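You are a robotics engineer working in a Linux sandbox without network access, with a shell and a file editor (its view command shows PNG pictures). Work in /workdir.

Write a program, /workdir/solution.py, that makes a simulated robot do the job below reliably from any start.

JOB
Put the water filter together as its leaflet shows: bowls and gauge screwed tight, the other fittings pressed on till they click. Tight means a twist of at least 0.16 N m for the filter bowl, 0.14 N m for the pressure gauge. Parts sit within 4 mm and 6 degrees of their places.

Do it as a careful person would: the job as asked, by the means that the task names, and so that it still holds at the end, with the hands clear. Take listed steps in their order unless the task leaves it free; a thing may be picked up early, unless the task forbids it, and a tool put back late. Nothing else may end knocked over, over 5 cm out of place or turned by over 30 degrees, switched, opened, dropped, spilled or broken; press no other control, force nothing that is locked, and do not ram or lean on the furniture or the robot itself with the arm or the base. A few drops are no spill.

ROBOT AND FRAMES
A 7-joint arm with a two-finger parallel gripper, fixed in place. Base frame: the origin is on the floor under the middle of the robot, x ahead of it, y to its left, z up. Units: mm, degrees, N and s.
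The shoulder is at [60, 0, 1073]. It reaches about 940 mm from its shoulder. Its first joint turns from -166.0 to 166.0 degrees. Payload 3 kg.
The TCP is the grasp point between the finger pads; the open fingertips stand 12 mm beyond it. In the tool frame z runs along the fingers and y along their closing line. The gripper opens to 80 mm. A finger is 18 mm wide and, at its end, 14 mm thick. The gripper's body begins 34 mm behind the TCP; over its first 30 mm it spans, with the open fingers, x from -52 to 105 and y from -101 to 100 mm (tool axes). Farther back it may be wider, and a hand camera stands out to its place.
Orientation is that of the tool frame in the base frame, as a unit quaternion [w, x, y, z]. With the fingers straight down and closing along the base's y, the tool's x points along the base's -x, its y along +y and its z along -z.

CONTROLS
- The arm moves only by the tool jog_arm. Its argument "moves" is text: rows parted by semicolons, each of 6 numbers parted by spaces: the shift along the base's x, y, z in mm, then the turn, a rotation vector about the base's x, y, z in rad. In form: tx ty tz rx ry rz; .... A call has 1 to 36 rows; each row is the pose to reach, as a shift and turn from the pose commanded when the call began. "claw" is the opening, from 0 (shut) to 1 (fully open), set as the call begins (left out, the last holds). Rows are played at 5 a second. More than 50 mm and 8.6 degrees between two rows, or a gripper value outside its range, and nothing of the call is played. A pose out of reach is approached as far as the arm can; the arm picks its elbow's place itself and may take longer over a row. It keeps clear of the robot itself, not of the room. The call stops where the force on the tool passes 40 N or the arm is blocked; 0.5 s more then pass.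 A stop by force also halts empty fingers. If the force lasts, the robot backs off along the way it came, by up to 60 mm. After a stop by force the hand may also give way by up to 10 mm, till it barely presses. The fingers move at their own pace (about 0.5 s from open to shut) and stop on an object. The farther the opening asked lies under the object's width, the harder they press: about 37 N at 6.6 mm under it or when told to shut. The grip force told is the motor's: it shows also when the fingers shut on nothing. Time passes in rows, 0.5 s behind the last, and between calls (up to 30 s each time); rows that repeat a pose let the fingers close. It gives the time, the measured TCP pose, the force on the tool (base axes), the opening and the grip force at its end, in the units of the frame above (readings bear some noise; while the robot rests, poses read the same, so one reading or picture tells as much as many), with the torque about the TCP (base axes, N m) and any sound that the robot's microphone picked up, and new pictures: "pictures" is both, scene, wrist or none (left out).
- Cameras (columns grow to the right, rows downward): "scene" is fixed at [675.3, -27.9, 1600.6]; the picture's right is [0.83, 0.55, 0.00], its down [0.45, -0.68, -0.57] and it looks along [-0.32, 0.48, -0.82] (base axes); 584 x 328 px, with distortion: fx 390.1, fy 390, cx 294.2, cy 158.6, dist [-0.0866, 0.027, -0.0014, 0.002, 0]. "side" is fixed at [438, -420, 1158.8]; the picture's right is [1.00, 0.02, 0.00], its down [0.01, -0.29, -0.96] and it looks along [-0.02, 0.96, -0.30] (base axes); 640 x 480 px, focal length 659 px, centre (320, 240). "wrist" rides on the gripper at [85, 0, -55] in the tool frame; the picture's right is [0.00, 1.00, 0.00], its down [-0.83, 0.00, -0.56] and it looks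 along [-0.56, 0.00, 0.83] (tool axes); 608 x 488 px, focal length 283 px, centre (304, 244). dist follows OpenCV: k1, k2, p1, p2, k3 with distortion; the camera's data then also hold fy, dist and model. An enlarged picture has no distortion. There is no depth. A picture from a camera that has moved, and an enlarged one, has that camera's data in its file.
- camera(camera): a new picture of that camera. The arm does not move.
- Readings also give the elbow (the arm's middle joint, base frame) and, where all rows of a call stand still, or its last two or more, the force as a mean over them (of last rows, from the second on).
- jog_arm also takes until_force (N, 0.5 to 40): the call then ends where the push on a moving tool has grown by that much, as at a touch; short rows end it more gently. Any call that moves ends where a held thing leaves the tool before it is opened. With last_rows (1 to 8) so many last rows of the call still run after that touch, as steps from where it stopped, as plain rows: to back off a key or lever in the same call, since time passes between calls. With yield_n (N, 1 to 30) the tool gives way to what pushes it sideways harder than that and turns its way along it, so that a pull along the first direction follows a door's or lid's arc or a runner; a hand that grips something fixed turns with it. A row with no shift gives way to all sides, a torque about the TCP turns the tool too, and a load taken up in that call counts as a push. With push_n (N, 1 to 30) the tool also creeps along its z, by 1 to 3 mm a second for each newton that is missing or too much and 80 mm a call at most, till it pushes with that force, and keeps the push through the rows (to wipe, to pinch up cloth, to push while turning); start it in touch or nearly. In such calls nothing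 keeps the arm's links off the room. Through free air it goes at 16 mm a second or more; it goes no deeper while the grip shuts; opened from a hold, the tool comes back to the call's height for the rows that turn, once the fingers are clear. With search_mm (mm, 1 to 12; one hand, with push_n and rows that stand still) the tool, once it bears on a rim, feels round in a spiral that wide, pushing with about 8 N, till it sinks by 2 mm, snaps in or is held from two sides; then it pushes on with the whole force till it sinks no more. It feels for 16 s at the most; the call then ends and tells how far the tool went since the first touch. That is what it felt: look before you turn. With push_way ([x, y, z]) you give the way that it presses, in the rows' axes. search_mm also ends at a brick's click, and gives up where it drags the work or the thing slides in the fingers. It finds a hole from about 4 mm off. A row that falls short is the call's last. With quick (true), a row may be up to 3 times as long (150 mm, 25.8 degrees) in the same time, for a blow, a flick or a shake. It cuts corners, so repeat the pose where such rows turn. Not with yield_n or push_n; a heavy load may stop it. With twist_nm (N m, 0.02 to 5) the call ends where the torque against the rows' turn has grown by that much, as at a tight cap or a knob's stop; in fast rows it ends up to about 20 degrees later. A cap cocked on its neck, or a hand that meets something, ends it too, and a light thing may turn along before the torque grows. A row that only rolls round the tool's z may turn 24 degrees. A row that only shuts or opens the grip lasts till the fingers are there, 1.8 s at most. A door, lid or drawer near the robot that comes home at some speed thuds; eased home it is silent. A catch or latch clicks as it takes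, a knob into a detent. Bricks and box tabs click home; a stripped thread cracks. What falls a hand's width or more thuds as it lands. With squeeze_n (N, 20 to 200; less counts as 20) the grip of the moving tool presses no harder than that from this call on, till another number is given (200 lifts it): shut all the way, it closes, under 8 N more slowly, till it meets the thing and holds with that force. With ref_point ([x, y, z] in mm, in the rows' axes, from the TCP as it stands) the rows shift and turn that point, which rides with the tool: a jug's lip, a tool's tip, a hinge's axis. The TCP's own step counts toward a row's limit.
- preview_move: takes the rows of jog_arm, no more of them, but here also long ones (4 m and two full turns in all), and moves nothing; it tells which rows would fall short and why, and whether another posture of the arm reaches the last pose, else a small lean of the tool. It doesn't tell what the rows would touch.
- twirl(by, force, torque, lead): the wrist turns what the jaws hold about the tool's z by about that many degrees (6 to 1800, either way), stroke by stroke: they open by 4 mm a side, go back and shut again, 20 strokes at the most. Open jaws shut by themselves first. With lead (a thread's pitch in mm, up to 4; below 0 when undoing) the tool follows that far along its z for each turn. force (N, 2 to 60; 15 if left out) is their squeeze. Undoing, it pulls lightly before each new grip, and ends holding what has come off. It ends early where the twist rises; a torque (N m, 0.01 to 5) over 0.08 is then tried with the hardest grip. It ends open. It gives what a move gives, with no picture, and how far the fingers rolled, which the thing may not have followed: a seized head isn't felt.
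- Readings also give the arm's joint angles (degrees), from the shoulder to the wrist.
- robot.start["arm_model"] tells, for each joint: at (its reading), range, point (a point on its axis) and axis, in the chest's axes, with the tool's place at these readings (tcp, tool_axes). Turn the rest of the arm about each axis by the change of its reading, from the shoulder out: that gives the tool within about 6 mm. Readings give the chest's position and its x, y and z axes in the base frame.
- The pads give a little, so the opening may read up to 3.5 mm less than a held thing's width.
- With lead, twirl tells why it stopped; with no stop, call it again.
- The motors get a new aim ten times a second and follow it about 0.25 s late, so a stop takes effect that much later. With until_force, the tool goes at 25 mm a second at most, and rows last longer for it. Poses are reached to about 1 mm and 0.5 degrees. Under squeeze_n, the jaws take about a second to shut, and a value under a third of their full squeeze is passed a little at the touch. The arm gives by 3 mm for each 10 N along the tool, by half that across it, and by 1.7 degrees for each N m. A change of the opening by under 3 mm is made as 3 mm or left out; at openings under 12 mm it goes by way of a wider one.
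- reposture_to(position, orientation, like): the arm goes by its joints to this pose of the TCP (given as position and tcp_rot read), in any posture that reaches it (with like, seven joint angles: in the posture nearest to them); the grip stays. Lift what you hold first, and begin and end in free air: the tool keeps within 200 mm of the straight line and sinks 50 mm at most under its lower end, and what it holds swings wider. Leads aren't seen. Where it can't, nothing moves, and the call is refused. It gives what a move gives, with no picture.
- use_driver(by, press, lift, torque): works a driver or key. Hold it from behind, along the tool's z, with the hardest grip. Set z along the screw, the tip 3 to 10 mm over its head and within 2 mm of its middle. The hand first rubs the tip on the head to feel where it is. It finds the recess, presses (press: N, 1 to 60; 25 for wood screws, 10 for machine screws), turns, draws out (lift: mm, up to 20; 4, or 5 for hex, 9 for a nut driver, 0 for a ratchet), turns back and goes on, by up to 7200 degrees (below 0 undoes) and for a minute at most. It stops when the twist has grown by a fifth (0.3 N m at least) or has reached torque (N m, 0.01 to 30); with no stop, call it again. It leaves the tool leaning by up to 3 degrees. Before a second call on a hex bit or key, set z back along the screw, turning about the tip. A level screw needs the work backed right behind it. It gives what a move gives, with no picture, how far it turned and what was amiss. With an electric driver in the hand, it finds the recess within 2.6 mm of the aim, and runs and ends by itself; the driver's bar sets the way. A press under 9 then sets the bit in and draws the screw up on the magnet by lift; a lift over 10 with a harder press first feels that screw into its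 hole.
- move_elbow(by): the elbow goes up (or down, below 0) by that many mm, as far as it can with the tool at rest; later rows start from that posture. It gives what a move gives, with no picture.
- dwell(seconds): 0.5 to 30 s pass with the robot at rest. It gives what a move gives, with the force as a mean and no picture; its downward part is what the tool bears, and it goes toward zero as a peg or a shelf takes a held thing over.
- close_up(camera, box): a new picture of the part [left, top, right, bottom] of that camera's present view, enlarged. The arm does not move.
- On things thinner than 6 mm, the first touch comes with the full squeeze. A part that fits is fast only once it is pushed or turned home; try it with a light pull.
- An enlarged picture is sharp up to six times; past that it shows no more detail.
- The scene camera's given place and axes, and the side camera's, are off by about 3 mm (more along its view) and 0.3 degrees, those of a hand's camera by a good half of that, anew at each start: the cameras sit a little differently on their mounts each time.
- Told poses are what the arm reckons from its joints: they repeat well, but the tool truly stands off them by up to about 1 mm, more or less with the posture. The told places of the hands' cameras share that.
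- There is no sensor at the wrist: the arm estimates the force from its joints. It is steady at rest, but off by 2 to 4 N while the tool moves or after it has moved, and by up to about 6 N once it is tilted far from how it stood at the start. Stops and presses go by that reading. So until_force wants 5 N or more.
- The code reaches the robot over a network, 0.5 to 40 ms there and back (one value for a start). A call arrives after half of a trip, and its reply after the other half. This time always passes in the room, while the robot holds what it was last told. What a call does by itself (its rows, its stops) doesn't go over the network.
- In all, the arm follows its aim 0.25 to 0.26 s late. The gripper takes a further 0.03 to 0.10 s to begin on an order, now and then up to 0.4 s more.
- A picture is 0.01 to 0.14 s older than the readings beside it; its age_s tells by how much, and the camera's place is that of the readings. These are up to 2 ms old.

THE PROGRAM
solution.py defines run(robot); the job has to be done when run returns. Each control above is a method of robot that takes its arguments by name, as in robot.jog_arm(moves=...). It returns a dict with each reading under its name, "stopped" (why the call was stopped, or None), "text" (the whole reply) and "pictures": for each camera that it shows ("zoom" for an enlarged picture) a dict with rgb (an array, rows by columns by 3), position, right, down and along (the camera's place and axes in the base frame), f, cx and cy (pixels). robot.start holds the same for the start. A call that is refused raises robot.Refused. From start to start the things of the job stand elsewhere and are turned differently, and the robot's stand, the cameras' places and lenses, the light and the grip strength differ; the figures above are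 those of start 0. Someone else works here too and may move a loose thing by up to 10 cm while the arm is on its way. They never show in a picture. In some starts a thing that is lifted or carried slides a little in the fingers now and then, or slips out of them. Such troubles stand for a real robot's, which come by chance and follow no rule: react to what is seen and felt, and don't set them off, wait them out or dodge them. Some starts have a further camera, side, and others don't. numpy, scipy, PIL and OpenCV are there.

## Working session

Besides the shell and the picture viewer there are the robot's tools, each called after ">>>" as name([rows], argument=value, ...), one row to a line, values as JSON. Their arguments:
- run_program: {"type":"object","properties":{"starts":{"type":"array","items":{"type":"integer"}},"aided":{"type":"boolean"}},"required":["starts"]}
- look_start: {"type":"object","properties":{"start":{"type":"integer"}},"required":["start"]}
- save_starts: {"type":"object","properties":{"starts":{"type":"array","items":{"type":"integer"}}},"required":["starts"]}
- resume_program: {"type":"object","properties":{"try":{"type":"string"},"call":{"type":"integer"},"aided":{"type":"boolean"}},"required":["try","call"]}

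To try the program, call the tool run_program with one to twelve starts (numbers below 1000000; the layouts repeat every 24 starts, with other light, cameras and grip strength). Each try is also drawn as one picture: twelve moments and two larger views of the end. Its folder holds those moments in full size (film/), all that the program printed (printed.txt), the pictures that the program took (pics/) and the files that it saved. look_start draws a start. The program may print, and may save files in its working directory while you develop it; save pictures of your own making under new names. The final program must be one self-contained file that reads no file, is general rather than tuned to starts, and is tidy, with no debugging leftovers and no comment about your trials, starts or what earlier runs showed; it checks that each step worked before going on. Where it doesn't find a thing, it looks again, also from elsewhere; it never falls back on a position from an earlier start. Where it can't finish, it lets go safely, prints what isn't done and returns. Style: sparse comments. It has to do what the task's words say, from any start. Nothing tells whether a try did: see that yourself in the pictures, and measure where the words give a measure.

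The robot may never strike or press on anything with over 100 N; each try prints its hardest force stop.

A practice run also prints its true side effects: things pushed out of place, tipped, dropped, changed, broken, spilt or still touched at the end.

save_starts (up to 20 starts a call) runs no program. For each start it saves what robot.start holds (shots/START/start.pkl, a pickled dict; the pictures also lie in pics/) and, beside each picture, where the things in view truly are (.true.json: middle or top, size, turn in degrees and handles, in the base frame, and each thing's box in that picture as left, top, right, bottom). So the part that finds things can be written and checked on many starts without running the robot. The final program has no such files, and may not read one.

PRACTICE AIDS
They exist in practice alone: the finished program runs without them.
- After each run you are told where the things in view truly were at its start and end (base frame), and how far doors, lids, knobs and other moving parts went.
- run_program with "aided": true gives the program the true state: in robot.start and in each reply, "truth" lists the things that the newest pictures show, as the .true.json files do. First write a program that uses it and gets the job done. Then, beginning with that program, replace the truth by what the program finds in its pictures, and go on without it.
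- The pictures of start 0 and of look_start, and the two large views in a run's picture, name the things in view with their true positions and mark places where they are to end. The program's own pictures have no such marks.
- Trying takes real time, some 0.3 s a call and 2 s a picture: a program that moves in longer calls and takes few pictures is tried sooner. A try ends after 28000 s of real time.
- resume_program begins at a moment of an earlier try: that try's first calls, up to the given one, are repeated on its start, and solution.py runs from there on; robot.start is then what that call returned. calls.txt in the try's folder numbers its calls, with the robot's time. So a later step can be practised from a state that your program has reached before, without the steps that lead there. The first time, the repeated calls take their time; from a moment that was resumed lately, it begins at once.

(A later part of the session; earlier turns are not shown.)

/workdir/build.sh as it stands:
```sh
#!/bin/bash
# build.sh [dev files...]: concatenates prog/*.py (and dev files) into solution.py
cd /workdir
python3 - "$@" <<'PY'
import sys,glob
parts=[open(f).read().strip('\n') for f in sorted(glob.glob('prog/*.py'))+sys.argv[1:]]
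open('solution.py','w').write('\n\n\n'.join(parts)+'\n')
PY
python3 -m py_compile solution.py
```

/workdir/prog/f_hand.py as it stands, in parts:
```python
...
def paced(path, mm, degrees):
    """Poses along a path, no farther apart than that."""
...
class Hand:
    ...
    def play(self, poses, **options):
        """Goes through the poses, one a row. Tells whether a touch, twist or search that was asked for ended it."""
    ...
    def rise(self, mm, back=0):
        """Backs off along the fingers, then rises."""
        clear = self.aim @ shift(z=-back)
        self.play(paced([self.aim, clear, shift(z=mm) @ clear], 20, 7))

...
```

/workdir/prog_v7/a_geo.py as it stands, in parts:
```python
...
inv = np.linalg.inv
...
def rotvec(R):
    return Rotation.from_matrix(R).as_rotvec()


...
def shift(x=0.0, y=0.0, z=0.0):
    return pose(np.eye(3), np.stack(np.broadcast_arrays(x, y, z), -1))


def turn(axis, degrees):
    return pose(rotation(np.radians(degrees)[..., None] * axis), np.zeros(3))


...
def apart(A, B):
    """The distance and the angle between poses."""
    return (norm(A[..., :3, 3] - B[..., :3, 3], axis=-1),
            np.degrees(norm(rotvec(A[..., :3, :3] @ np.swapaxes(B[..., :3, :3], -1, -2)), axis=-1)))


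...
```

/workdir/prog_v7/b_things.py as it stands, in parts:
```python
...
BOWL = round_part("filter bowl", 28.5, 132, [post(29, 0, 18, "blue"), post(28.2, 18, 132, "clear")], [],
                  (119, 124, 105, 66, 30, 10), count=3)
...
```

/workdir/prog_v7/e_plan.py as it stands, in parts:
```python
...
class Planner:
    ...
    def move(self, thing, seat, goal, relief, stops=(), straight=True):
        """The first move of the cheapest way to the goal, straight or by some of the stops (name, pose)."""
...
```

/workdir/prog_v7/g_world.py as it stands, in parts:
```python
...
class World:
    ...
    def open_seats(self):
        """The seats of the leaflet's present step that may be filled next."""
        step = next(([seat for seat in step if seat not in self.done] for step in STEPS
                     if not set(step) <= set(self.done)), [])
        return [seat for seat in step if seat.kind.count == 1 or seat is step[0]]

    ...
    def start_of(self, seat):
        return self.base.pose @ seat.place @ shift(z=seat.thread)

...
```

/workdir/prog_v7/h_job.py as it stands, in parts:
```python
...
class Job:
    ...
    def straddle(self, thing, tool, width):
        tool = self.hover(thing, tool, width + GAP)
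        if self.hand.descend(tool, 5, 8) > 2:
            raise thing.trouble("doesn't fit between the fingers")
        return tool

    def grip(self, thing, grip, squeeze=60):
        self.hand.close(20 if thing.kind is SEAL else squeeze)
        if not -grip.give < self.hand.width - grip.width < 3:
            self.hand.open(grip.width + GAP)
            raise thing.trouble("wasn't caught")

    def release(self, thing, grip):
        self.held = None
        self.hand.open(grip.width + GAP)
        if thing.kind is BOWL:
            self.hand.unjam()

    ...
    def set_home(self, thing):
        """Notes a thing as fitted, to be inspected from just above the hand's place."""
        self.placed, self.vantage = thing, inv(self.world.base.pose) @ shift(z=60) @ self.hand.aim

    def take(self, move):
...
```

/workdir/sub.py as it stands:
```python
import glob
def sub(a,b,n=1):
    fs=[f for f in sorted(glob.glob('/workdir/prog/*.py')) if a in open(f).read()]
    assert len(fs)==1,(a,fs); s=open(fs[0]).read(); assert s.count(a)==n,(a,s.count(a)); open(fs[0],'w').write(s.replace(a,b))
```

```bash
cd /workdir && cat prog/g_world.py; cat dev/log.py; cat v.sh lg.sh; cat h.py
```

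```text
# ---------------------------------------------------------------- what stands where

def assembly(seats):
    """The base with these seats filled. Once it is tight, the middle bowl serves as its handle."""
    handle = STEPS[2][0]
    grips = [Grip(handle.place @ BOWL.grips[0].frame @ turn(Z, side), BOWL.grips[0].width) for side in (0, 180)]
    return replace(BASE, details=BASE.details + [s.moved(seat.place) for seat in seats for s in seat.kind.solids],
                   grips=grips if handle in seats else [] if seats else BASE.grips)


def swivels(thing):
    """The thing's pose and, where a nozzle is all that shows its heading, two more beside it."""
    pivot = shift(*thing.pose[:3, 3])
    return pivot @ turn(Z, (0, 25, -25) if thing.kind is ELBOW else (0,)) @ inv(pivot) @ thing.pose


class World:
    """The things as last seen, and the seats that are done."""

    def __init__(self, arm):
        self.arm, self.things, self.done, self.snags = arm, [], [], []
        self.base = self.site = self.ground = None

    def of(self, *kinds):
        return [thing for thing in self.things if thing.kind in kinds]

    def wanted(self, kind):
        return kind.count - len(self.of(kind)) - sum(seat.kind is kind for seat in self.done)

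    def solids(self, but=()):
        return [solid for thing in self.things if thing not in but for solid in thing.solids]

    def relief(self, but=(), more=()):
        return Relief([block((0, 0, 0), (1, 1, 1)), *self.solids(but), *more])

    def reach(self, spots):
        return norm(spots[..., :2] - self.arm.shoulder[:2], axis=-1)

    def around(self, middle, radius, reach=950):
        """The test for spots that lie in a circle, off the robot's stand and within that reach."""
        return lambda spots: ((norm(spots - middle, axis=1) < radius)
                              & (self.reach(spots) > 250) & (self.reach(spots) < reach))

    def inside(self, spot):
        """How far a spot lies inside the part of the table on which the things first stood."""
        return cv2.pointPolygonTest(self.ground, (float(spot[0]), float(spot[1])), True)

    def open_seats(self):
        """The seats of the leaflet's present step that may be filled next."""
        step = next(([seat for seat in step if seat not in self.done] for step in STEPS
                     if not set(step) <= set(self.done)), [])
        return [seat for seat in step if seat.kind.count == 1 or seat is step[0]]

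    def due(self):
        return self.of(*(seat.kind for seat in self.open_seats()))

    def start_of(self, seat):
        return self.base.pose @ seat.place @ shift(z=seat.thread)

    def finish(self, thing):
        self.things.remove(thing)
        self.done.append(thing.seat)
        self.base.kind, self.base.doubts = assembly(self.done), 0

    def put(self, thing, T):
        if thing is self.base:
            for rider in self.things:
                if rider.seat:
                    rider.pose = T @ inv(thing.pose) @ rider.pose
        thing.pose = T

    def follow(self, thing, views):
        """Refits a thing. Tells whether the views bear it out; None if they show too little of its place."""
        others = self.solids([thing])
        if judge(thing.kind, thing.pose, views, others)[2] < 0.15:
            return None
        T, score = best_fit(thing.kind, swivels(thing), views, others, 6)
        if score < (0.4 if apart(T, thing.pose)[0] > 3 else 0.2):
            return False
        self.put(thing, T)
        return True

    def hiders(self, kind, but=()):
        return self.solids([*but, *self.of(HOLDER) * (kind is SPOUT)])

    def refind(self, thing, views):
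        """Searches around the place of a thing that may have shifted or tipped."""
        found = detect(thing.kind, 1, views, self.hiders(thing.kind, [thing]),
                       self.around(thing.middle[:2], 130 * thing.doubts), swivels(thing), thorough=thing.doubts > 2)
        if found:
            thing.pose = found[0].pose
        return bool(found)

    def is_there(self, thing, views):
        if thing.seat:
            return thing.doubts < 2
        return self.refind(thing, views) if thing.doubts else self.follow(thing, views) is not False

    def search(self, kind, views, region, thorough=False):
        found = True
        while found and self.wanted(kind) > 0:
            found = detect(kind, self.wanted(kind), views, self.hiders(kind), region, thorough=thorough)
            self.things += found
            if kind is SPOUT and found and found[0].pose[2, 2] > 0.9:
                self.things = [thing for thing in self.things if thing.kind is not HOLDER]
                self.things.append(Thing(HOLDER, found[0].pose @ inv(SPOUT.rests[0])))

    def search_seat(self, seat, views):
        """Looks whether a missing part has fallen onto its post."""
        if self.wanted(seat.kind) > 0:
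            starts = self.start_of(seat) @ turn(Z, np.arange(1 if seat.kind.is_round else 12) * 30)
            T, score = best_fit(seat.kind, starts, views, self.solids(), 6, (0.7, 0.7, 4, 0.5, 0.5, 20), starts[0])
            if score > 0.42:
                self.things.append(Thing(seat.kind, starts[0] if seat.turns else T, seat))

    def find_base(self, views):
        if self.base and self.follow(self.base, views) is not False:
            return True
        others = self.solids([thing for thing in self.things if thing.seat or thing is self.base])
        found = detect(assembly(self.done), 1, views, others, self.around(self.arm.shoulder[:2], 1100))
        if found and self.base:
            self.put(self.base, found[0].pose)
        elif found:
            self.base = found[0]
            self.things += found
        return bool(found)

    def take_stock(self, views, held, thorough):
        """Forgets the loose things that have gone, and searches around the base for what is missing."""
        middle, first = self.base.pose[:2, 3], self.ground is None
        if first:
            self.search(LEAFLET, views, self.around(middle + 450 * unit(middle - self.arm.shoulder[:2]), 700, np.inf))
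        gone = [thing for thing in self.of(*LIDS, *PARTS) if thing is not held and not self.is_there(thing, views)]
        self.things = [thing for thing in self.things if thing not in gone]
        for kind in [lid for lid in LIDS if first or any(thing.kind is lid for thing in gone)] + PARTS:
            self.search(kind, views, self.around(middle, 520))
        if first:
            self.ground = cv2.convexHull(np.float32(
                [thing.pose[:2, 3] if thing.kind is LEAFLET else thing.middle[:2] for thing in self.things]))
        elif thorough:
            for seat in self.open_seats():
                self.search_seat(seat, views)
            for kind in PARTS:
                self.search(kind, views, self.around(middle, 520), thorough=True)

    def free_spots(self, thing):
        """A few spots on the table with room around them, in easy reach."""
        low, high = self.ground.min((0, 1)), self.ground.max((0, 1))
        spots = np.mgrid[low[0]:high[0]:15, low[1]:high[1]:15].reshape(2, -1).T
        inside = np.array([self.inside(spot) for spot in spots])
        spots, inside = spots[inside > 10], inside[inside > 10]
        solids = self.solids([thing]) + Thing(assembly(SEATS), self.site).solids
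        points = np.vstack([solid.surface(15) for solid in solids] + self.snags)
        tall = np.clip((points[:, 2] - TABLE - 30) * 0.4, 0, 30)
        room = np.array([(norm(points[:, :2] - spot, axis=1) - tall).min() for spot in spots])
        for due in set(self.due()) - {thing}:
            room = np.minimum(room, np.maximum(norm(spots - due.middle[:2], axis=1) - 70, room - 25))
        merit = np.minimum(room, np.minimum(inside + 35, 80))
        merit -= 0.25 * np.maximum(0, np.abs(self.reach(spots) - 600) - 70)
        chosen = []
        for _ in range(2):
            chosen.append(spots[merit.argmax()])
            merit[norm(spots - chosen[-1], axis=1) < 90] = -np.inf
        return chosen

    def stops(self, thing, seat, relief):
        """Poses in which a thing may be left on its way: on the table, or loosely on its stub."""
        kind = thing.kind
        rests = kind.rests[1:] if kind is SPOUT else [
            rest for rest in kind.rests if rest[2, 2] > -0.9 or thing.pose[2, 2] < -0.9]
        stops = [("table", shift(*spot, TABLE) @ turn(Z, way) @ shift(*-apply(rest, kind.middle)[:2]) @ rest)
                 for spot in self.free_spots(thing) for rest in rests
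                 for way in range(0, 1 if kind.is_round and abs(rest[2, 2]) > 0.9 else 360, 30)]
        if kind is SPOUT and seat in self.open_seats():
            stops += [("stub", self.start_of(seat) @ shift(z=2) @ turn(Z, way)) for way in range(0, 360, 15)]
        return [(name, T) for name, T in stops
                if relief.margins(cloud(shift(z=[24 * (name == "stub")]) @ T, kind.skin))[0] > 3]

    def route(self, thing, seat, straight=True, held=None):
        planner, relief = Planner(self.arm, thing.kind, held), self.relief([thing])
        move = planner.move(thing, seat, self.start_of(seat), relief, straight=straight)
        if move.cost > 5.5 and (held or planner.ease(thing.pose, relief) < np.inf):
            move = planner.move(thing, seat, self.start_of(seat), relief, self.stops(thing, seat, relief), straight)
        return move

    def set_aside(self, thing):
        seat = next(seat for seat in SEATS if seat.kind is thing.kind and seat not in self.done)
        return self.route(thing, seat, straight=False)

    def unblocking(self, cases, kind=None):
        """Moves that take a part out of the hand's way to a thing at some pose, the most helpful first."""
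        blockers = []
        for thing, T in cases:
            planner = Planner(self.arm, kind or thing.kind)
            near = [other for other in self.of(*PARTS) if other is not thing and norm(other.middle - T[:3, 3]) < 450]

            def ease(gone):
                return min(planner.ease(T, self.relief([thing, *gone])), 20)

            now, free = ease([]), ease(near)
            for other in near * bool(free + 1 < now):
                gain = max(now - ease([other]), (ease(set(near) - {other}) - free) / 2)
                blockers += [(norm(other.middle - T[:3, 3]) / 100 - gain, other)] * bool(gain > 0.3)
        for _, other in sorted(blockers, key=lambda entry: entry[0]):
            self.snags.append(other.middle)
            yield self.set_aside(other)

    def fetching(self, things):
        """Moves that bring a part that no usual grip gets at to where there is room."""
        for thing in things:
            usual, relief = Planner(self.arm, thing.kind), self.relief([thing])
            if usual.ease(thing.pose, relief) < np.inf:
                continue
            kind = replace(thing.kind, grips=makeshift_grips(thing), is_round=False)
            foot = shift(*-thing.middle[:2], -apply(thing.pose, thing.kind.skin)[:, 2].min()) @ thing.pose
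            rests = shift(*self.free_spots(thing)[0], TABLE) @ turn(Z, np.arange(12) * 30) @ foot
            if Planner(self.arm, kind).ease(thing.pose, relief) < np.inf:
                for rest in sorted(rests, key=lambda T: usual.ease(T, relief)):
                    yield Planner(self.arm, kind).move(thing, None, rest, relief)
            yield from self.unblocking([(thing, thing.pose)], kind)

    def shut_in_by(self, move):
        """The loose parts that would be hard to take once this move's seat is filled."""
        loose = self.of(*PARTS)
        now, then = self.relief(loose), self.relief(loose, Thing(move.thing.kind, move.target).solids)
        for thing in loose:
            if thing is not move.thing and norm(thing.middle[:2] - move.target[:2, 3]) < 330:
                planner = Planner(self.arm, thing.kind)
                cost = planner.ease(thing.pose, then)
                if cost > 4 and cost >= planner.ease(thing.pose, now) + 1:
                    yield thing

    def askance(self, poses):
        """By how many degrees the base's front faces away from the robot."""
        return angle(poses[..., :2, 1], poses[..., :2, 3] - self.arm.shoulder[:2])

    def hemmed_in(self, parts, solids):
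        """Those of the parts that are hard to take with these solids in place of the base."""
        relief = self.relief([self.base, *self.of(*PARTS)], solids)
        return (part for part in parts if Planner(self.arm, part.kind).ease(part.pose, relief) > 7.5)

    def siting(self):
        """Moves toward a site at which the base faces the robot and leaves room to take every part."""
        base, parts = self.base, self.of(*PARTS)
        backward = bool(self.askance(base.pose) > 100)
        stuck = set(self.hemmed_in(parts, base.solids)) - set(self.hemmed_in(parts, []))
        if not (base.kind.grips and (backward or stuck)):
            return
        bulk = [solid.grown(3) for solid in base.kind.solids] + [POST_ROW]
        x, y, way = np.mgrid[-140:141:20, -140:141:20, -30:31:10].reshape(3, -1)
        sites = shift(x, y) @ base.pose @ turn(Z, 180 * backward + way)
        points = cloud(sites, BASE.skin)
        covers = {part: Relief(part.solids).margins(points) < 5 for part in parts}
        cost = (np.abs(self.reach(sites[:, :3, 3]) - 640) / 100 + np.hypot(x, y) / 200 + self.askance(sites) / 60
                + sum(covers.values()) + np.where(self.relief([base, *parts]).margins(points) < 6, np.inf, 0))
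        for spout in self.of(SPOUT):
            cost += np.maximum(0, 190 - norm(sites[:, :2, 3] - spout.middle[:2], axis=1)) / 30
        for k in np.argsort(cost)[:min(400, np.isfinite(cost).sum())]:
            if not any(self.hemmed_in(stuck, [solid.moved(sites[k]) for solid in bulk])):
                self.site = sites[k]
                in_the_way = [part for part in parts if covers[part][k]]
                yield from map(self.set_aside, in_the_way)
                if not in_the_way:
                    yield Planner(self.arm, base.kind).move(base, None, sites[k], self.relief([base]))
                return

    def moves(self):
        """What could be done next, in the order of preference."""
        if not self.done:
            yield from self.siting()
        self.site = self.base.pose
        due = sorted(((thing, seat) for seat in self.open_seats() for thing in self.of(seat.kind)),
                     key=lambda pair: -pair[0].pose[2, 2])
        routes = []
        for thing, seat in due:
            routes.append(self.route(thing, seat))
            if routes[-1].cost < 1.5:
                break
        for move in sorted(routes, key=lambda move: move.cost)[:1]:
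            if move.cost < np.inf and move.goal == "seat" and not move.thing.kind.is_squat:
                for thing in self.shut_in_by(move):
                    yield self.set_aside(thing)
                    yield from self.unblocking([(thing, thing.pose)])
                    yield from self.fetching([thing])
            yield move
        yield from self.unblocking([(thing, T) for thing, seat in due for T in (thing.pose, self.start_of(seat))])
        yield from self.fetching([thing for thing, _ in due])
        yield from self.siting()

    def next_move(self):
        return next((move for move in self.moves() if move.cost < np.inf), None)
import pickle, time, sys, traceback
np.set_printoptions(precision=1, suppress=True, linewidth=200)
ALL = [BASE, LEAFLET, HOLDER, *LIDS, *PARTS]
LOG, NCALL, JOB, STATES, LOOKS, RESUME = open("log.txt", "w"), [0], [None], [], [], None
def log(*a): print(*a, file=LOG, flush=True)
def kidx(k): return 0 if k.name == "filter base" else ALL.index(k)
def snapshot(job):
    w, m = job.world, job.held
    return dict(call=NCALL[0], things=[(kidx(t.kind), t.pose.copy(), SEATS.index(t.seat) if t.seat else None, t.turned, t.doubts) for t in w.things],
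        placed=job.placed and w.things.index(job.placed), vantage=job.vantage, upset=job.upset,
        done=[SEATS.index(s) for s in w.done], ground=w.ground, offset=job.hand.offset, gain=job.hand.gains, search_at=job.search_at, troubles=job.troubles,
        arm=job.hand.arm.__dict__, held=m and (w.things.index(m.thing) if m.thing in w.things else None, SEATS.index(m.seat) if m.seat else None, m.goal, m.rest, m.source, m.target, m.grasp, m.grip.__dict__, m.cost))
def restore(job, s):
    w = job.world
    w.things = [Thing(ALL[k], T, None if i is None else SEATS[i], *x) for k, T, i, *x in s["things"]]
    w.done = [SEATS[i] for i in s["done"]]; w.ground = s["ground"]
    w.base = next((t for t in w.things if t.kind is BASE), None)
    if w.base: w.base.kind = assembly(w.done); w.site = w.base.pose
    job.placed, job.vantage, job.upset = s.get('placed') and w.things[s['placed']], s.get('vantage'), s.get('upset', False)
    job.hand.offset, job.hand.gains, job.search_at, job.troubles = s["offset"], np.reshape(s["gain"], (-1, int((np.size(s["gain"]) / 3) ** 0.5), 3)), s["search_at"], s["troubles"]
    if s["held"] and s["held"][0] is not None:
        i, seat, goal, rest, source, target, grasp, g, cost = s["held"]; t = w.things[i]
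        job.held = Move(t, None if seat is None else SEATS[seat], goal, rest, source, target, grasp, t.kind.grips[g] if isinstance(g, int) else Grip(**g), cost)
CENTRE = {"filter base": (0,0,40), "seal": (0,0,6), "filter bowl": (0,0,66), "spout": (29.75,0,73), "inlet elbow": (7,0,16)}
def versus(thing):
    truth = JOB[0].hand.reading.get("truth") or []
    c = apply(thing.pose, CENTRE.get(thing.kind.name, thing.kind.middle))
    ts = [t for t in truth if thing.kind.name in t["name"]]
    if not ts: return ""
    t = min(ts, key=lambda t: norm(c - t["centre"]))
    return f"err {c - t['centre']} tilt {angle(thing.pose[:3,2], Z):.1f}/{t['tilt']} yaw {heading(thing.pose[:2,0]):.1f}/{t['yaw']}"
def wrap(cls, name, before=None, after=None):
    f = getattr(cls, name)
    def g(self, *a, **k):
        x = before(self, *a, **k) if before else None
        r = f(self, *a, **k)
        if after: after(self, r, x, *a, **k)
        return r
    setattr(cls, name, g)
def after_call(h, r, x, control, **k):
    NCALL[0] += 1; d = h.reading
    if control == "preview_move":
        if "short" in d["text"]: log("  PREVIEW", d["text"][:150])
        return
    opts = {a: (round(b, 2) if isinstance(b, float) else b) for a, b in k.items() if a not in ("moves", "push_way", "box")}
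    extra = [l for l in d["text"].splitlines() if "heard" in l or "felt" in l or "search" in l]
    log(f"    #{NCALL[0]} t{d['time']} n{k.get('moves', '').count(';') + 1} {opts} p{d['position']} F{d['ft_force']} Tz{d['wrist_torque'][2]} w{d['width']} g{d['grip_force']:.0f} q{[round(v) for v in d['joint angles']]}", (r or "")[:110], *extra)
wrap(Hand, "call", after=after_call)
def after_look(h, view, x, box=None):
    if not box:
        d = dict(view.__dict__); d.pop("fingers"); d["rgb"] = np.uint8(np.clip(view.rgb, 0, 255)); d["opening"] = h.width
        pickle.dump(dict(view=d, state=snapshot(JOB[0]), truth=h.reading.get("truth")), open(f"look{NCALL[0]:04d}.pkl", "wb"))
wrap(Hand, "look", after=after_look)
def after_follow(w, r, T, thing, views):
    s = judge(thing.kind, thing.pose, views, w.solids([thing]))
    if r is False or len(views) == 1: log(f"  follow {thing.kind.name} {r} score {s[0]:.2f} share {s[2]:.2f} moved {thing.pose[:3,3] - T[:3,3]} {apart(T, thing.pose)[1]:.1f}", versus(thing))
wrap(World, "follow", lambda w, thing, views: thing.pose, after_follow)
wrap(Job, "lower", lambda job, tool, **k: (setattr(job.held.thing, "pose", job.hand.pose @ inv(job.held.grasp)), log("  in hand:", versus(job.held.thing))))
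def lean_of(T): return int(angle(-T[:3, 2], Z))
def before_take(job, m): log(f"take {m.thing.kind.name} at {m.thing.middle} -> {m.goal} cost {m.cost:.1f} lean {lean_of(m.source @ m.grasp)},{lean_of(m.target @ m.grasp)} grip {m.thing.kind.grips.index(m.grip) if m.grip in m.thing.kind.grips else 'MAKESHIFT %.0f' % m.grip.width}")
wrap(Job, "take", before_take)
wrap(World, "refind", lambda w, t, v: t.pose, lambda w, r, T, t, v: log(f"  refind {t.kind.name} {r} doubts {t.doubts} moved {t.pose[:3,3] - T[:3,3]} {apart(T, t.pose)[1]:.1f}", versus(t)))
wrap(Job, "screw", lambda job, t: log("screw", t.kind.name), lambda job, r, x, t: log(f"  screwed {t.turned:.0f}"))
wrap(Job, "deliver", lambda job: log("deliver", job.held.thing.kind.name, job.held.goal))
wrap(Job, "survey", lambda job: log("survey"), lambda job, r, x: log("  missing", [k.name for k in PARTS if job.world.wanted(k) > 0], "leaflets", len(job.world.of(LEAFLET))))
_print = print
def print(*a, **k):
    _print(*a, **k)
    if not k: log("TROUBLE" if "again" in a[0] else "PRINT", *a[1:] or a)
def before_advance(job):
    STATES.append(snapshot(job)); pickle.dump(STATES, open("states.pkl", "wb")); log(f"[{len(STATES) - 1}] call {NCALL[0]} cpu {time.process_time():.0f}")
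wrap(Job, "advance", before_advance)
_init = Job.__init__
def init(job, robot):
    JOB[0] = job
    if RESUME is None: return _init(job, robot)
    s = pickle.loads(RESUME); NCALL[0] = s["call"]
    def arm_init(a, start): a.__dict__.update(s["arm"])
    Arm.__init__ = arm_init; Hand.calibrate = lambda h: True
    robot.start["pictures"] = {"scene": dict(position=[0, 0, 2000], along=[0, 0, -1])}
    _init(job, robot); restore(job, s)
Job.__init__ = init

_best_fit = best_fit
def best_fit(kind, starts, views, others, *how):
    R, score = _best_fit(kind, starts, views, others, *how)
    if len(how) > 1:
        T, spread, frame = starts[0], how[1], how[2]
        s = judge(kind, R, views, others); d = inv(frame) @ R @ inv(T) @ frame; hand = False
        log(f"  fit {'hand' if hand else 'seat'} {kind.name} score {judge(kind, T, views, others)[0]:.2f}>{score:.2f} share {s[2]:.2f} by {d[:3,3]} {np.degrees(rotvec(d[:3,:3]))}", "" if hand else versus(Thing(kind, R)))
    return R, score
#!/bin/bash
# v.sh RUN [grep -v pattern]: compact log
grep -v "^\[\|${2:-pictures\|preview}" /workdir/runs/$1*/log.txt | sed 's/np.float64//g; s/  */ /g; s/ -0\. / 0 /g; s/ 0\. / 0 /g; s/the commanded.*//; s/the force on the tool changed by as much as was asked/TOUCH/; s/stopped in //; s/ t[0-9.]* n/ n/; s/until_force/uf/; s/follow filter base/base/; s/ Tz[-0-9.]*//' | tr -d "'," | cut -c1-${W:-140}
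#!/bin/bash
# lg.sh RUN FROM TO [calls]: the log between two states
awk -v a="[$2]" -v b="[$3]" '$1==a{p=1} $1==b{p=0} p' /workdir/runs/$1*/log.txt | if [ -z "$4" ]; then grep -v "^    #"; else cat; fi | sed 's/np.float64//g; s/ -0\. / 0 /g; s/ 0\. / 0 /g; s/  */ /g; s/the commanded.*//; s/the force on the tool changed by as much as was asked/TOUCH/' | cut -c1-160
# common offline harness: exec(open('/workdir/h.py').read())
import sys,time,pickle,glob,json,os,re
exec(''.join(open(f).read()+'\n' for f in sorted(glob.glob('/workdir/prog/*.py'))))
from PIL import Image
np.set_printoptions(precision=1,suppress=True,linewidth=160)
def L(f): return pickle.load(open(f,'rb'))
def save(n,im): Image.fromarray(im).save('/workdir/tmp/'+n+'.png')
ALL=[BASE,LEAFLET,HOLDER,*LIDS,*PARTS]
arm=Arm(L('/workdir/shots/0/start.pkl'))
def kind_of(n,c): return [k for k in ALL if k.name==n and (n!='jar lid' or k.marks[0].colour==c)][0]
def mkview(d):
    v=View.__new__(View); v.__dict__.update(d); v.u8=d['rgb']; v.rgb=np.float32(d['rgb']); v.size=np.array(v.rgb.shape[1::-1])
    v.fingers=[Solid(v.tool@s.frame,s.half+1.5) for s in fingers(d.get('opening',80))+[PALM]]; return v
def draw(v,things,s=2):
    im=cv2.resize(np.uint8(np.clip(v.rgb,0,255)),None,fx=s,fy=s,interpolation=cv2.INTER_CUBIC)
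    for t in things:
        if not (t.kind.marks or t.kind.edges): continue
        oth=[x for o in things if o is not t for x in o.solids]+v.fingers
        P=seen_outline(t.kind,t.pose,v,oth)[0]
        for u in v.project(P)[0]: cv2.circle(im,(int((u[0]+.5)*s),int((u[1]+.5)*s)),1 if s>1.5 else 0,(0,255,0),-1)
    return im
def rundir(run): return glob.glob(f'/workdir/runs/{run}*')[0]
def state_world(s):
    w=World(arm); arm.mishaps=[]
    w.things=[Thing(ALL[k],T,None if i is None else SEATS[i],tu,x[-1] if x else 0) for k,T,i,tu,*x in s['things']]; w.done=[SEATS[i] for i in s['done']]; w.ground=s['ground']
    if w.of(BASE): w.base=w.of(BASE)[0]; w.base.kind=assembly(w.done); w.site=w.base.pose
    return w
def old(run,s):
    if int(run[:3])<=22:
        sw=lambda i:{10:11,11:10}.get(i,i)
        s['things']=[(k,T,sw(i),tu) for k,T,i,tu in s['things']]; s['done']=[sw(i) for i in s['done']]
        if s['held']: s['held']=(s['held'][0],sw(s['held'][1]),*s['held'][2:])
    return s
def load_state(run,k): s=old(run,L(rundir(run)+'/states.pkl')[k]); return state_world(s),s
def load_look(run,call):
    d=L(rundir(run)+f'/look{call:04d}.pkl'); s=old(run,d['state']); v=mkview(d['view']); w=state_world(s); held=None
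    ps=[p for p in sorted(glob.glob(rundir(run)+'/pics/*_wrist.png'),key=lambda p:int(os.path.basename(p).split('_')[0])) if '/000_' not in p]; ls=looks(run)
    if 'raw' in d['view']: v.balance(s['gain'])
    elif len(ps)==len(ls):
        rgb=cv2.GaussianBlur(np.float32(Image.open(ps[ls.index(call)]).convert('RGB'))*np.float32(s['gain']),(0,0),0.6)
        assert np.abs(np.clip(rgb,0,255)-v.rgb).mean()<2
        v.rgb=rgb
    if s['held'] and s['held'][0] is not None: held=w.things[s['held'][0]]; held.pose=v.tool@inv(s['held'][6])
    return v,w,held,d
def looks(run): return sorted(int(f[-8:-4]) for f in glob.glob(rundir(run)+'/look*.pkl'))
def world_of(s):
    w=World(arm); arm.mishaps=[]; w.things=[Thing(kind_of(n,c),T) for n,c,T in L(f'/workdir/tmp/worlds/{s}.pkl')]; w.base=w.of(BASE)[0]; w.site=w.base.pose
    w.ground=cv2.convexHull(np.float32([t.pose[:2,3] if t.kind is LEAFLET else t.middle[:2] for t in w.things]))
    return w
def any_world(a): return load_state(a.split(':')[0],int(a.split(':')[1]))[0] if ':' in a else world_of(int(a))
def lean(T): return int(angle(-T[:3,2],Z))
def solids(things): return [s for t in things for s in t.solids]
COL={'red':(255,40,40),'orange':(255,150,0),'green':(0,200,0),'blue':(60,60,255),'black':(0,0,0),'white':(255,255,255),'clear':(150,200,255),'yellow':(255,255,0),None:(120,120,120)}
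def top(things,s=0.5,label='',ground=None):
    e=unit([t for t in things if t.kind is LEAFLET or t.kind.name=='filter base'][0].pose[:2,3]-[60,0]); n=np.array([e[1],-e[0]])
    im=np.full((int(700*s),int(960*s),3),(190,160,130),np.uint8)
    def px(p): p=p[...,:2]-[60,0]; return np.stack([(p@n+480)*s,(1000-p@e)*s],-1)
    for r in (500,600,700,800,900): cv2.circle(im,tuple(int(x) for x in px(np.array([60,0.]))),int(r*s),(160,130,100) if r!=800 else (100,60,40),1)
    for so in sorted(solids(things),key=lambda so:so.surface(30)[:,2].max()):
        cv2.fillConvexPoly(im,cv2.convexHull(px(so.surface(5)).astype(np.int32)),COL.get(so.colour,(200,200,200)))
    if ground is not None: cv2.polylines(im,[px(ground.reshape(-1,2)).astype(np.int32)],True,(255,0,255),1)
    cv2.putText(im,label,(5,20),0,0.7,(0,0,0),2)
    return im
def grid(ims,cols):
    ims=list(ims)
    while len(ims)%cols: ims.append(ims[0]*0)
    return np.vstack([np.hstack(ims[i:i+cols]) for i in range(0,len(ims),cols)])
def why(P,T,relief):
    poses=T@P.kind.symmetries
    tools=(poses[:,None]@P.grasps).reshape(-1,4,4); op=np.tile(P.widths+GAP,len(poses))
    lean, slope = angle(tools[:, :3, 2], -Z), np.abs(90 - angle(tools[:, :3, 1], Z))
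    ok=(lean<92)&(slope<20); tools,op,lean=tools[ok],op[ok],lean[ok]
    if not len(op): return 'no grasp'
    q,ok=arm.postures(tools); n0=len(ok); tools,op,q,lean=tools[ok],op[ok],q[ok],lean[ok]
    if not len(q): return 'no ik'
    own=Relief(Thing(P.kind,poses[0]).solids)
    tips, body = cloud(tools, finger_skin(op)), cloud(tools, HAND_SKIN)
    joints = arm.forward(q)[1]
    links = np.concatenate([joints[:, 4:5] + share * (joints[:, 3:4] - joints[:, 4:5]) + LINK_SKIN for share in (0, 0.2, 0.4)], 1).transpose(2,0,1)
    T=dict(tipT=tips[2].min(1)>TABLE+1.5,bodyT=body[2].min(1)>TABLE+4,ownT=own.margins(tips)>0,ownB=own.margins(body)>1,links=relief.rise(links)<0,tips=relief.margins(tips)>0,body=relief.margins(body)>2)
    a=np.ones(len(q),bool); o=f'ik {len(q)}/{n0} lean {lean.min():.0f}-{lean.max():.0f} '
    for k,v in T.items(): a&=v; o+=f'{k} {a.sum()} '
    return o

def dump_world(w,name):
    pickle.dump(dict(things=[(0 if t is w.base else ALL.index(t.kind),t.pose,SEATS.index(t.seat) if t.seat else None,t.turned,t.doubts) for t in w.things],done=[SEATS.index(s) for s in w.done],ground=w.ground),open(f'/workdir/tmp/stuck_{name}.pkl','wb'))
_any_world=any_world
def any_world(a): return state_world(L(f'/workdir/tmp/stuck_{a[1:]}.pkl')) if a[0]=='@' else _any_world(a)
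def surveys(run):
    """[(calls of the 4 looks)] for each survey in the log"""
    out=[]; cur=None
    for l in open(rundir(run)+'/log.txt'):
        if l.startswith('survey'): cur=[]; out.append(cur)
        elif l[0]=='[': cur=None
        elif cur is not None and "'wrist'}" in l and 'box' not in l and "'camera'" not in l: cur.append(int(re.search(r'#(\d+)',l)[1]))
    return [c[-4:] for c in out if len(c)>=4]
```

```bash
cd /workdir && cat > e_fix1.py <<'EOF'
from sub import sub
sub('''    def inch_shut(self):''','''    def tug(self):
        """Tells whether the held thing resists a light pull."""
        home = self.aim
        resists = self.play(paced([home, shift(z=8) @ home], 1.5, 2), until_force=7)
        self.play([home] * 2)
        return resists

    def inch_shut(self):''')
sub('''    def take(self, move):
        tool = self.straddle(move.thing, move.source @ move.grasp, move.grip.width)
        if move.grip not in move.thing.kind.grips:
            self.hand.inch_shut()
        self.grip(move.thing, move.grip)
        off = inv(tool) @ self.hand.pose
        move.grasp = move.grasp @ shift(off[0, 3], 0, off[2, 3]) @ turn(Y, np.degrees(rotvec(off[:3, :3])[1]))
        self.held, move.thing.seat = move, None
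''','''    def take(self, move):
        hand, thing = self.hand, move.thing
        tool = self.straddle(thing, move.source @ move.grasp, move.grip.width)
        if move.grip not in thing.kind.grips:
            hand.inch_shut()
        self.grip(thing, move.grip)
        seat = self.world.fast_seat_under(thing)
        if seat and self.troubles and hand.tug():
            return self.leave_on(seat, thing, move.grip)
        off = inv(tool) @ hand.pose
        move.grasp = move.grasp @ shift(off[0, 3], 0, off[2, 3]) @ turn(Y, np.degrees(rotvec(off[:3, :3])[1]))
        self.held, thing.seat = move, None

    def leave_on(self, seat, thing, grip):
        """Lets go of a part that has clicked on already, or that hangs in its thread and is yet to be tried."""
        thing.pose, thing.seat, thing.turned, thing.doubts = self.world.start_of(seat), seat, 360 * seat.turns, 0
        if seat.clicks:
            self.set_home(thing)
        self.release(thing, grip)
        self.hand.rise(60)
''')
sub('''    def finish(self, thing):''','''    def fast_seat_under(self, thing):
        return next((seat for seat in self.open_seats() if seat.is_fast and seat.kind is thing.kind
                     and apart(thing.pose, self.start_of(seat))[0] < 12), None)

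    def finish(self, thing):''')
sub('''            self.grip(thing, grip, 25 if thing.kind is BOWL else 30)''','''            self.grip(thing, grip, (25 if thing.kind is BOWL else 40) + 20 * (thing.turned > full + 90))''')
EOF
python3 e_fix1.py && ./lg.sh 071_start161 0 999 | grep -n "screw\|TROUBLE\|take" | head -40; grep -n "^\[" runs/071_start161/log.txt | sed -n 25,50p; cat resume.py; cat t76.py
```

```text
5:take seal at [522.6 608.1 736. ] -> seat cost 0.8 lean 0,0 grip 0
9:TROUBLE stopped in row 8: the held thing left the tool; 
16:take seal at [511. 601.9 736. ] -> seat cost 1.0 lean 7,7 grip 1
26:take seal at [622.7 502.3 736. ] -> seat cost 2.1 lean 7,7 grip 0
36:take ceramic cartridge at [310.9 623.1 777.5] -> table cost 3.0 lean 0,0 grip 0
46:take seal at [369.4 601.2 736. ] -> seat cost 1.6 lean 14,14 grip 0
56:take sediment cartridge at [347.2 354. 777.5] -> seat cost 0.0 lean 0,0 grip 0
66:take ceramic cartridge at [272.6 675.7 777.5] -> seat cost 0.0 lean 0,0 grip 0
76:take carbon cartridge at [254.1 572.7 777.5] -> seat cost 0.0 lean 0,0 grip 0
86:take filter bowl at [555.7 219.1 758.5] -> seat cost 3.6 lean 52,37 grip 0
94:screw filter bowl
96: screwed 720
101:take filter bowl at [601.1 356.2 758.5] -> table cost 8.8 lean 7,82 grip 1
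111:take filter bowl at [226.8 585.1 796. ] -> seat cost 0.0 lean 0,0 grip 0
119:screw filter bowl
121: screwed 736
126:take filter bowl at [720.5 395.3 758.5] -> table cost 9.1 lean 0,0 grip 5
136:take filter bowl at [225.7 587.7 758.5] -> seat cost 4.5 lean 52,37 grip 0
144:screw filter bowl
146: screwed 720
151:take pressure gauge at [271.1 481.3 744.1] -> seat cost 1.6 lean 15,14 grip 0
159:screw pressure gauge
161:TROUBLE the pressure gauge doesn't tighten
169:take pressure gauge at [394.8 474. 782.1] -> seat cost 2.9 lean 22,22 grip 1
174:TROUBLE the filter base isn't where it was
176:TROUBLE stopped in row 6: the held thing left the tool; 
182:TROUBLE the base isn't to be seen
188:TROUBLE the base isn't to be seen
194:TROUBLE the base isn't to be seen
200:TROUBLE the base isn't to be seen
206:TROUBLE the base isn't to be seen
212:TROUBLE the base isn't to be seen
218:TROUBLE the base isn't to be seen
224:TROUBLE the base isn't to be seen
191:[24] call 140 cpu 123
200:[25] call 146 cpu 123
204:[26] call 147 cpu 124
212:[27] call 153 cpu 130
226:[28] call 163 cpu 131
270:[29] call 204 cpu 132
274:[30] call 205 cpu 132
283:[31] call 212 cpu 139
290:[32] call 218 cpu 139
303:[33] call 230 cpu 147
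311:[34] call 236 cpu 148
324:[35] call 245 cpu 149
373:[36] call 291 cpu 150
377:[37] call 292 cpu 150
386:[38] call 299 cpu 154
393:[39] call 305 cpu 154
407:[40] call 318 cpu 163
415:[41] call 324 cpu 163
428:[42] call 333 cpu 164
477:[43] call 379 cpu 165
481:[44] call 380 cpu 166
489:[45] call 386 cpu 166
501:[46] call 394 cpu 167
716:[47] call 606 cpu 169
721:[48] call 610 cpu 169
734:[49] call 622 cpu 176
# resume.py RUN K [python statements editing s]: writes dev/_resume.py for state K of that run; prints the call number
exec(open('/workdir/h.py').read())
w,s=load_state(sys.argv[1],int(sys.argv[2]))
s['gain']=np.float16(s['gain'])
if len(sys.argv)>3: exec(sys.argv[3])
open('/workdir/dev/_resume.py','w').write('RESUME = '+repr(pickle.dumps(s))+'\n'); print('call',s['call'])
exec(open('/workdir/h.py').read())
cases=L('tmp/elbows.pkl')
COLOURS['b2']=((-1.2,-0.05),(0.18,1.3),(25,999)); COLOURS['b3']=((-1.2,0.02),(0.2,1.3),(20,999))
for colour in sys.argv[1:]:
    K=replace(ELBOW,marks=[replace(s,colour=colour) for s in ELBOW.marks],details=[replace(s,colour=colour) for s in ELBOW.details])
    R={'hover':[],'seat':[]}
    for run,call,kind,vd,T,oth,yaw in cases:
        v=View.__new__(View); v.__dict__.update(vd); v.rgb=np.float32(v.rgb); v.fingers=[Solid(**s) for s in vd['fingers']]; oth=[Solid(**s) for s in oth]
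        oth=[replace(s,colour=colour) if s.colour=='blue' else s for s in oth]
        F,s=best_fit(K,swivels(Thing(ELBOW,T)),[v],oth,6,*([FAST,T] if kind=='seat' else []))
        R[kind].append(((heading(F[:2,0])-yaw+180)%360-180,s,run[4:],call))
    for k,r in R.items():
        e=np.array([x[0] for x in r]); s=np.array([x[1] for x in r])
        print(colour,k,len(r),f'mean {e.mean():.2f} sd {e.std():.2f} scores',np.sort(s)[[0,1,2,3,len(s)//2]].round(2).tolist(),[(round(x[0],1),round(x[1],2),x[2]) for x in sorted(r,key=lambda x:-abs(x[0]))[:3]].__repr__().replace('np.float64',''))
```

```bash
cd /workdir && export OMP_NUM_THREADS=1 && sed -n 716,745p runs/071_start161/log.txt | cut -c1-150 | grep -v "^    #"; python3 resume.py 071_start161 49 && ./build.sh dev/log.py dev/_resume.py && echo built
```

```text
[47] call 606 cpu 169
[48] call 610 cpu 169
survey
  follow filter base True score 0.67 share 0.50 moved [-0.3 -0.   0. ] 0.1 err [ 0.7 -0.8  0. ] tilt 0.0/0 yaw -45.0/-45.0
  refind pressure gauge True doubts 1 moved [-0.8 -0.1 -0. ] 0.0 err [ 0.8 -1.   6.1] tilt 0.0/0 yaw -44.9/-135.0
  missing [] leaflets 1
[49] call 622 cpu 176
take pressure gauge at [394.8 474.  782.1] -> seat cost 2.9 lean 22,22 grip 1
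  follow pressure gauge True score 0.64 share 0.42 moved [-4.1 -2.5 -0. ] 0.0 err [-3.4 -3.5  6.1] tilt 0.0/0 yaw -44.9/-135.0
[50] call 628 cpu 177
deliver pressure gauge seat
call 622
built
```

>>> resume_program(try="071_start161", call=622, aided=true)

```text
start 161: the program ran to its end; ended at 1715 s after 165 calls; force stops 0; side effects: none; picture: runs/072_start161/film.png
truly, at the start (base frame, mm): filter base middle [460.0, 467.0, 770.0], turned -45.0 degrees; cartridge seal middle [521.0, 608.0, 736.0], turned -120.0 degrees; sediment cartridge middle [347.0, 354.0, 777.0], turned 174.0 degrees; cartridge seal middle [622.0, 503.0, 736.0], turned 32.0 degrees; carbon cartridge middle [253.0, 572.0, 777.0], turned 149.0 degrees; cartridge seal middle [368.0, 601.0, 736.0], turned 138.0 degrees; ceramic cartridge middle [310.0, 623.0, 777.0], turned 61.0 degrees; filter bowl middle [719.0, 396.0, 758.0], turned 123.0 degrees; filter bowl middle [600.0, 357.0, 758.0], turned 44.0 degrees; filter bowl middle [555.0, 220.0, 758.0], turned -71.0 degrees; inlet elbow middle [418.0, 708.0, 740.0], turned 101.0 degrees; pressure gauge middle [270.0, 481.0, 744.0], turned 76.0 degrees; drain cap middle [422.0, 335.0, 740.0], turned -178.0 degrees; tap knob middle [323.0, 423.0, 742.0], turned -22.0 degrees; filter spout middle [426.0, 210.0, 815.0], turned -33.0 degrees; spout holder middle [423.0, 212.0, 743.0], turned -33.0 degrees
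truly, at the end (base frame, mm): filter base middle [480.0, 516.0, 796.0], turned -29.0 degrees; cartridge seal middle [413.0, 570.0, 768.0], turned 84.0 degrees; sediment cartridge middle [439.0, 617.0, 760.0], turned 153.0 degrees; cartridge seal middle [487.0, 527.0, 768.0], turned 153.0 degrees; carbon cartridge middle [514.0, 575.0, 760.0], turned 145.0 degrees; ceramic cartridge middle [588.0, 534.0, 760.0], turned 156.0 degrees; filter bowl middle [582.0, 523.0, 764.0], turned -30.0 degrees; filter bowl middle [433.0, 606.0, 764.0], turned -50.0 degrees; filter bowl middle [507.0, 564.0, 764.0], turned -39.0 degrees; inlet elbow middle [418.0, 708.0, 740.0], turned 101.0 degrees; pressure gauge middle [440.0, 550.0, 837.0], turned 59.0 degrees; drain cap middle [422.0, 335.0, 740.0], turned -178.0 degrees; tap knob middle [323.0, 423.0, 742.0], turned -22.0 degrees; filter spout middle [426.0, 210.0, 815.0], turned -33.0 degrees; jar lid middle [137.0, 648.0, 738.0], turned 45.0 degrees
Looking again: stopped in row 5: the held thing left the tool; the commanded pose is now the measured one
Looking again: the base isn't to be seen
Looking again: the base isn't to be seen
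Looking again: the base isn't to be seen
Looking again: the base isn't to be seen
Looking again: the base isn't to be seen
Looking again: the base isn't to be seen
Looking again: the base isn't to be seen
Looking again: the base isn't to be seen
Looking again: the base isn't to be seen
Looking again: the base isn't to be seen
Not done: pressure gauge, drain cap, tap knob, inlet elbow, spout
```

```bash
cd /workdir && W=190 ./v.sh 072_start161 | head -30; sed -n 501,716p runs/071_start161/log.txt | grep twist | cut -c1-170 | sed 's/{.*}//' | awk 'NR>16 && NR<34'
```

```text
take pressure gauge at [394.8 474. 782.1] -> seat cost 3.7 lean 1414 grip 0
 #623 n1 {claw: 0.5} p[337.4 352.2 1100.1] F[-4.1 -0.2 1.4] w39.2 g0 q[59 -32 -7 156 -31 25 -139] 
 #625 n24 {} p[393.8 472.8 876.2] F[-3.6 -0.4 0.7] w39.2 g0 q[55 18 0 132 5 15 -10] 
 #626 n5 {uf: 10} p[393.5 472.1 850.9] F[-2.0 0.0 0.9] w39.2 g0 q[57 22 -1 132 8 12 -12] 
 follow pressure gauge True score 0.76 share 0.40 moved [-1.4 -4.2 0 ] 0.0 err [-0.7 -5.2 6.1] tilt 0.0/0 yaw -44.9/-135.0
 #628 n13 {uf: 8} p[392.2 468.2 792.3] F[-2.5 0.2 0.7] w39.2 g0 q[55 30 1 130 9 4 -13] 
 #629 n4 {claw: 0 squeeze_n: 60} p[392.2 468.1 792.2] F[-2.5 0.4 0.6] w28.5 g42 q[55 30 1 130 9 4 -13] 
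deliver pressure gauge seat
 #631 n5 {} p[393.6 470.3 877.2] F[-2.9 0.6 0.8] w0.0 g30 q[56 18 -1 132 6 14 -11] row 5: the held thing left the tool; 
TROUBLE row 5: the held thing left the tool; 
 #632 n3 {} p[393.6 470.3 877.2] F[-3.1 0.6 0.9] w0.0 g30 q[56 18 -1 132 6 15 -11] 
 #633 n1 {claw: 0.12} p[393.6 470.3 877.1] F[-3.1 0.6 0.8] w10.0 g0 q[56 18 -1 132 6 15 -11] 
 #634 n10 {} p[393.6 470.2 1060.6] F[-2.3 1.5 0.9] w10.0 g0 q[56 -1 -1 126 2 40 -7] 
 #635 n1 {position: [393.6000000000001 470.3 1110.0] like: [54.65092513773066 3.4946170253505304 0.0 108.36382411008603 0.0023851776193406513 68.04014254923027 -0.05620622577012523] orientat
survey
 #637 n25 {} p[362.6 444.4 1096.3] F[-3.4 1.9 1.6] w10.0 g0 q[59 -14 -4 142 -28 21 -141] 
 base False score 0.06 share 0.53 moved [0. 0 0.] 0.0 err [-18.4 -48.3 -26. ] tilt 0.0/96 yaw -45.0/-29.0
 #640 n8 {} p[147.8 510.8 1097.6] F[-3.3 1.4 1.3] w10.0 g0 q[76 -18 4 146 -23 21 -144] 
 #643 n13 {} p[470.7 290.1 1097.2] F[-2.2 0.6 1.4] w10.0 g0 q[48 -21 -13 147 -34 24 -138] 
 #646 n7 {} p[281.9 346.3 1099.7] F[-2.5 0.2 1.8] w10.0 g0 q[63 -40 -5 162 -28 28 -141] 
 base False score 0.06 share 1.97 moved [0. 0 0.] 0.0 err [-18.4 -48.3 -26. ] tilt 0.0/96 yaw -45.0/-29.0
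TROUBLE the base isnt to be seen
 #648 n3 {} p[282.3 346.4 1099.7] F[-2.8 0.1 1.6] w10.0 g0 q[63 -40 -5 162 -28 28 -142] 
 #649 n1 {claw: 0.25} p[282.3 346.4 1099.7] F[-2.7 0.2 1.6] w20.0 g0 q[63 -40 -5 162 -28 28 -142] 
 #650 n1 {position: [302.68727982104133 378.94971198440516 1110.0] like: [57.396294893141125 -18.545252358110595 0.0 132.66358668179248 0.0961710319518672 65.93617134318308 -120.063489291781
survey
 #652 n9 {} p[314.7 414.5 1097.4] F[-1.8 1.1 1.4] w20.0 g0 q[57 -24 1 151 -24 22 -145] 
 base False score 0.07 share 0.54 moved [0. 0 0.] 0.0 err [-18.4 -48.3 -26. ] tilt 0.0/96 yaw -45.0/-29.0
 #655 n6 {} p[170.2 459.3 1097.2] F[-3.2 0.9 0.8] w20.0 g0 q[71 -27 6 154 -18 21 -148] 
 #658 n10 {} p[455.0 271.9 1097.3] F[-2.8 0.9 1.9] w20.0 g0 q[42 -25 -8 151 -30 24 -140] 
    #466 t972.9 n7  p[394.3, 473.2, 787.1] F[-1.7, -0.3, 0.4] Tz0.1 w29.2 g25 q[82, 35, -24, 127, 11, 11, 38] 
    #470 t979.6 n7  p[394.3, 472.9, 787.8] F[-1.4, -1.3, 4.3] Tz0.1 w29.6 g28 q[82, 34, -23, 127, 10, 11, 39] 
    #474 t986.5 n7  p[394.1, 473.2, 786.7] F[-1.9, -2.0, 2.0] Tz0.15 w29.2 g25 q[82, 35, -24, 127, 12, 11, 37] 
    #478 t996.5 n24  p[394.1, 473.3, 786.7] F[-1.6, 0.0, 4.0] Tz-0.04 w29.6 g28 q[82, 35, -24, 127, 11, 11, 38] 
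    #482 t1009.8 n35  p[393.2, 473.2, 786.2] F[-3.1, 0.1, 5.0] Tz0.29 w29.2 g26 q[82, 35, -23, 127, 10, 11, 38] 
    #486 t1018.0 n35  p[393.9, 471.6, 786.2] F[-2.0, -0.9, 1.2] Tz0.03 w29.2 g24 q[56, 32, -1, 129, 2, 4, 0] stopped in row 11: the torque grew by the a
    #490 t1029.8 n35  p[395.1, 473.2, 786.0] F[-2.3, 0.2, 0.5] Tz0.0 w29.2 g24 q[69, 33, -12, 128, 7, 6, 16] stopped in row 22: the torque grew by the a
    #494 t1038.0 n35  p[394.5, 472.8, 786.4] F[-1.6, 0.8, 1.1] Tz0.07 w29.2 g23 q[57, 32, -2, 129, 2, 4, 2] stopped in row 12: the torque grew by the am
    #498 t1046.3 n35  p[394.6, 472.7, 786.2] F[-2.6, 0.8, 0.5] Tz-0.02 w29.2 g24 q[57, 32, -2, 129, 2, 4, 2] stopped in row 12: the torque grew by the a
    #502 t1061.9 n35  p[392.7, 473.1, 785.9] F[-5.2, -0.5, 1.4] Tz0.43 w29.2 g24 q[82, 35, -23, 127, 11, 10, 37] 
    #506 t1071.0 n35  p[393.8, 472.0, 786.5] F[-2.2, 0.6, 1.4] Tz-0.01 w29.2 g24 q[57, 32, -2, 129, 1, 4, 4] stopped in row 13: the torque grew by the a
    #510 t1087.4 n35  p[393.3, 473.0, 785.9] F[-3.3, -0.6, 1.5] Tz0.33 w29.2 g24 q[82, 35, -23, 127, 10, 10, 38] 
    #514 t1098.6 n35  p[394.9, 473.4, 786.4] F[-1.7, -0.8, 1.4] Tz0.0 w29.2 g24 q[68, 32, -12, 129, 4, 6, 19] stopped in row 22: the torque grew by the 
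    #518 t1113.8 n35  p[393.2, 473.1, 785.9] F[-2.3, -0.7, 0.9] Tz0.35 w29.2 g24 q[81, 34, -22, 127, 9, 10, 39] 
    #522 t1130.6 n35  p[393.8, 473.3, 786.0] F[-0.7, -0.3, 0.3] Tz0.38 w29.2 g23 q[80, 34, -22, 127, 8, 10, 39] 
    #526 t1147.7 n35  p[393.7, 473.3, 785.9] F[-1.2, -0.7, 0.1] Tz0.35 w29.2 g24 q[80, 34, -22, 127, 8, 10, 39] 
    #530 t1156.9 n35  p[393.6, 472.1, 786.2] F[-1.6, 1.0, 1.7] Tz-0.07 w29.2 g23 q[58, 32, -3, 129, -1, 4, 8] stopped in row 15: the torque grew by the 
```

```bash
cd /workdir && export OMP_NUM_THREADS=1 && python3 resume.py 071_start161 47 && ./build.sh dev/log.py dev/_resume.py && echo built
```

```text
call 606
built
```

>>> resume_program(try="071_start161", call=606, aided=true)

```text
start 161: the program ran to its end; ended at 1787 s after 197 calls; force stops 0; side effects: none; picture: runs/073_start161/film.png
truly, at the start (base frame, mm): filter base middle [460.0, 467.0, 770.0], turned -45.0 degrees; cartridge seal middle [521.0, 608.0, 736.0], turned -120.0 degrees; sediment cartridge middle [347.0, 354.0, 777.0], turned 174.0 degrees; cartridge seal middle [622.0, 503.0, 736.0], turned 32.0 degrees; carbon cartridge middle [253.0, 572.0, 777.0], turned 149.0 degrees; cartridge seal middle [368.0, 601.0, 736.0], turned 138.0 degrees; ceramic cartridge middle [310.0, 623.0, 777.0], turned 61.0 degrees; filter bowl middle [719.0, 396.0, 758.0], turned 123.0 degrees; filter bowl middle [600.0, 357.0, 758.0], turned 44.0 degrees; filter bowl middle [555.0, 220.0, 758.0], turned -71.0 degrees; inlet elbow middle [418.0, 708.0, 740.0], turned 101.0 degrees; pressure gauge middle [270.0, 481.0, 744.0], turned 76.0 degrees; drain cap middle [422.0, 335.0, 740.0], turned -178.0 degrees; tap knob middle [323.0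, 423.0, 742.0], turned -22.0 degrees; filter spout middle [426.0, 210.0, 815.0], turned -33.0 degrees; spout holder middle [423.0, 212.0, 743.0], turned -33.0 degrees
truly, at the end (base frame, mm): filter base middle [461.0, 468.0, 770.0], turned -45.0 degrees; cartridge seal middle [419.0, 546.0, 784.0], turned 180.0 degrees; sediment cartridge middle [419.0, 546.0, 837.0], turned 97.0 degrees; cartridge seal middle [479.0, 486.0, 784.0], turned 128.0 degrees; carbon cartridge middle [480.0, 486.0, 837.0], turned 164.0 degrees; ceramic cartridge middle [539.0, 427.0, 837.0], turned 121.0 degrees; filter bowl middle [540.0, 426.0, 828.0], turned -34.0 degrees; filter bowl middle [419.0, 546.0, 828.0], turned 31.0 degrees; filter bowl middle [479.0, 486.0, 828.0], turned 15.0 degrees; inlet elbow middle [353.0, 516.0, 778.0], turned -44.0 degrees; pressure gauge middle [394.0, 475.0, 776.0], turned -134.0 degrees; drain cap middle [431.0, 438.0, 772.0], turned -164.0 degrees; tap knob middle [468.0, 401.0, 774.0], turned 8.0 degrees; filter spout middle [526.0, 344.0, 836.0], turned -45.0 degrees; spout holder middle [423.0, 213.0, 743.0], turned -33.0 degrees; water filter leaflet middle [714.0, 634.0, 863.0], turned -46.0 degrees
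The filter is put together.
```

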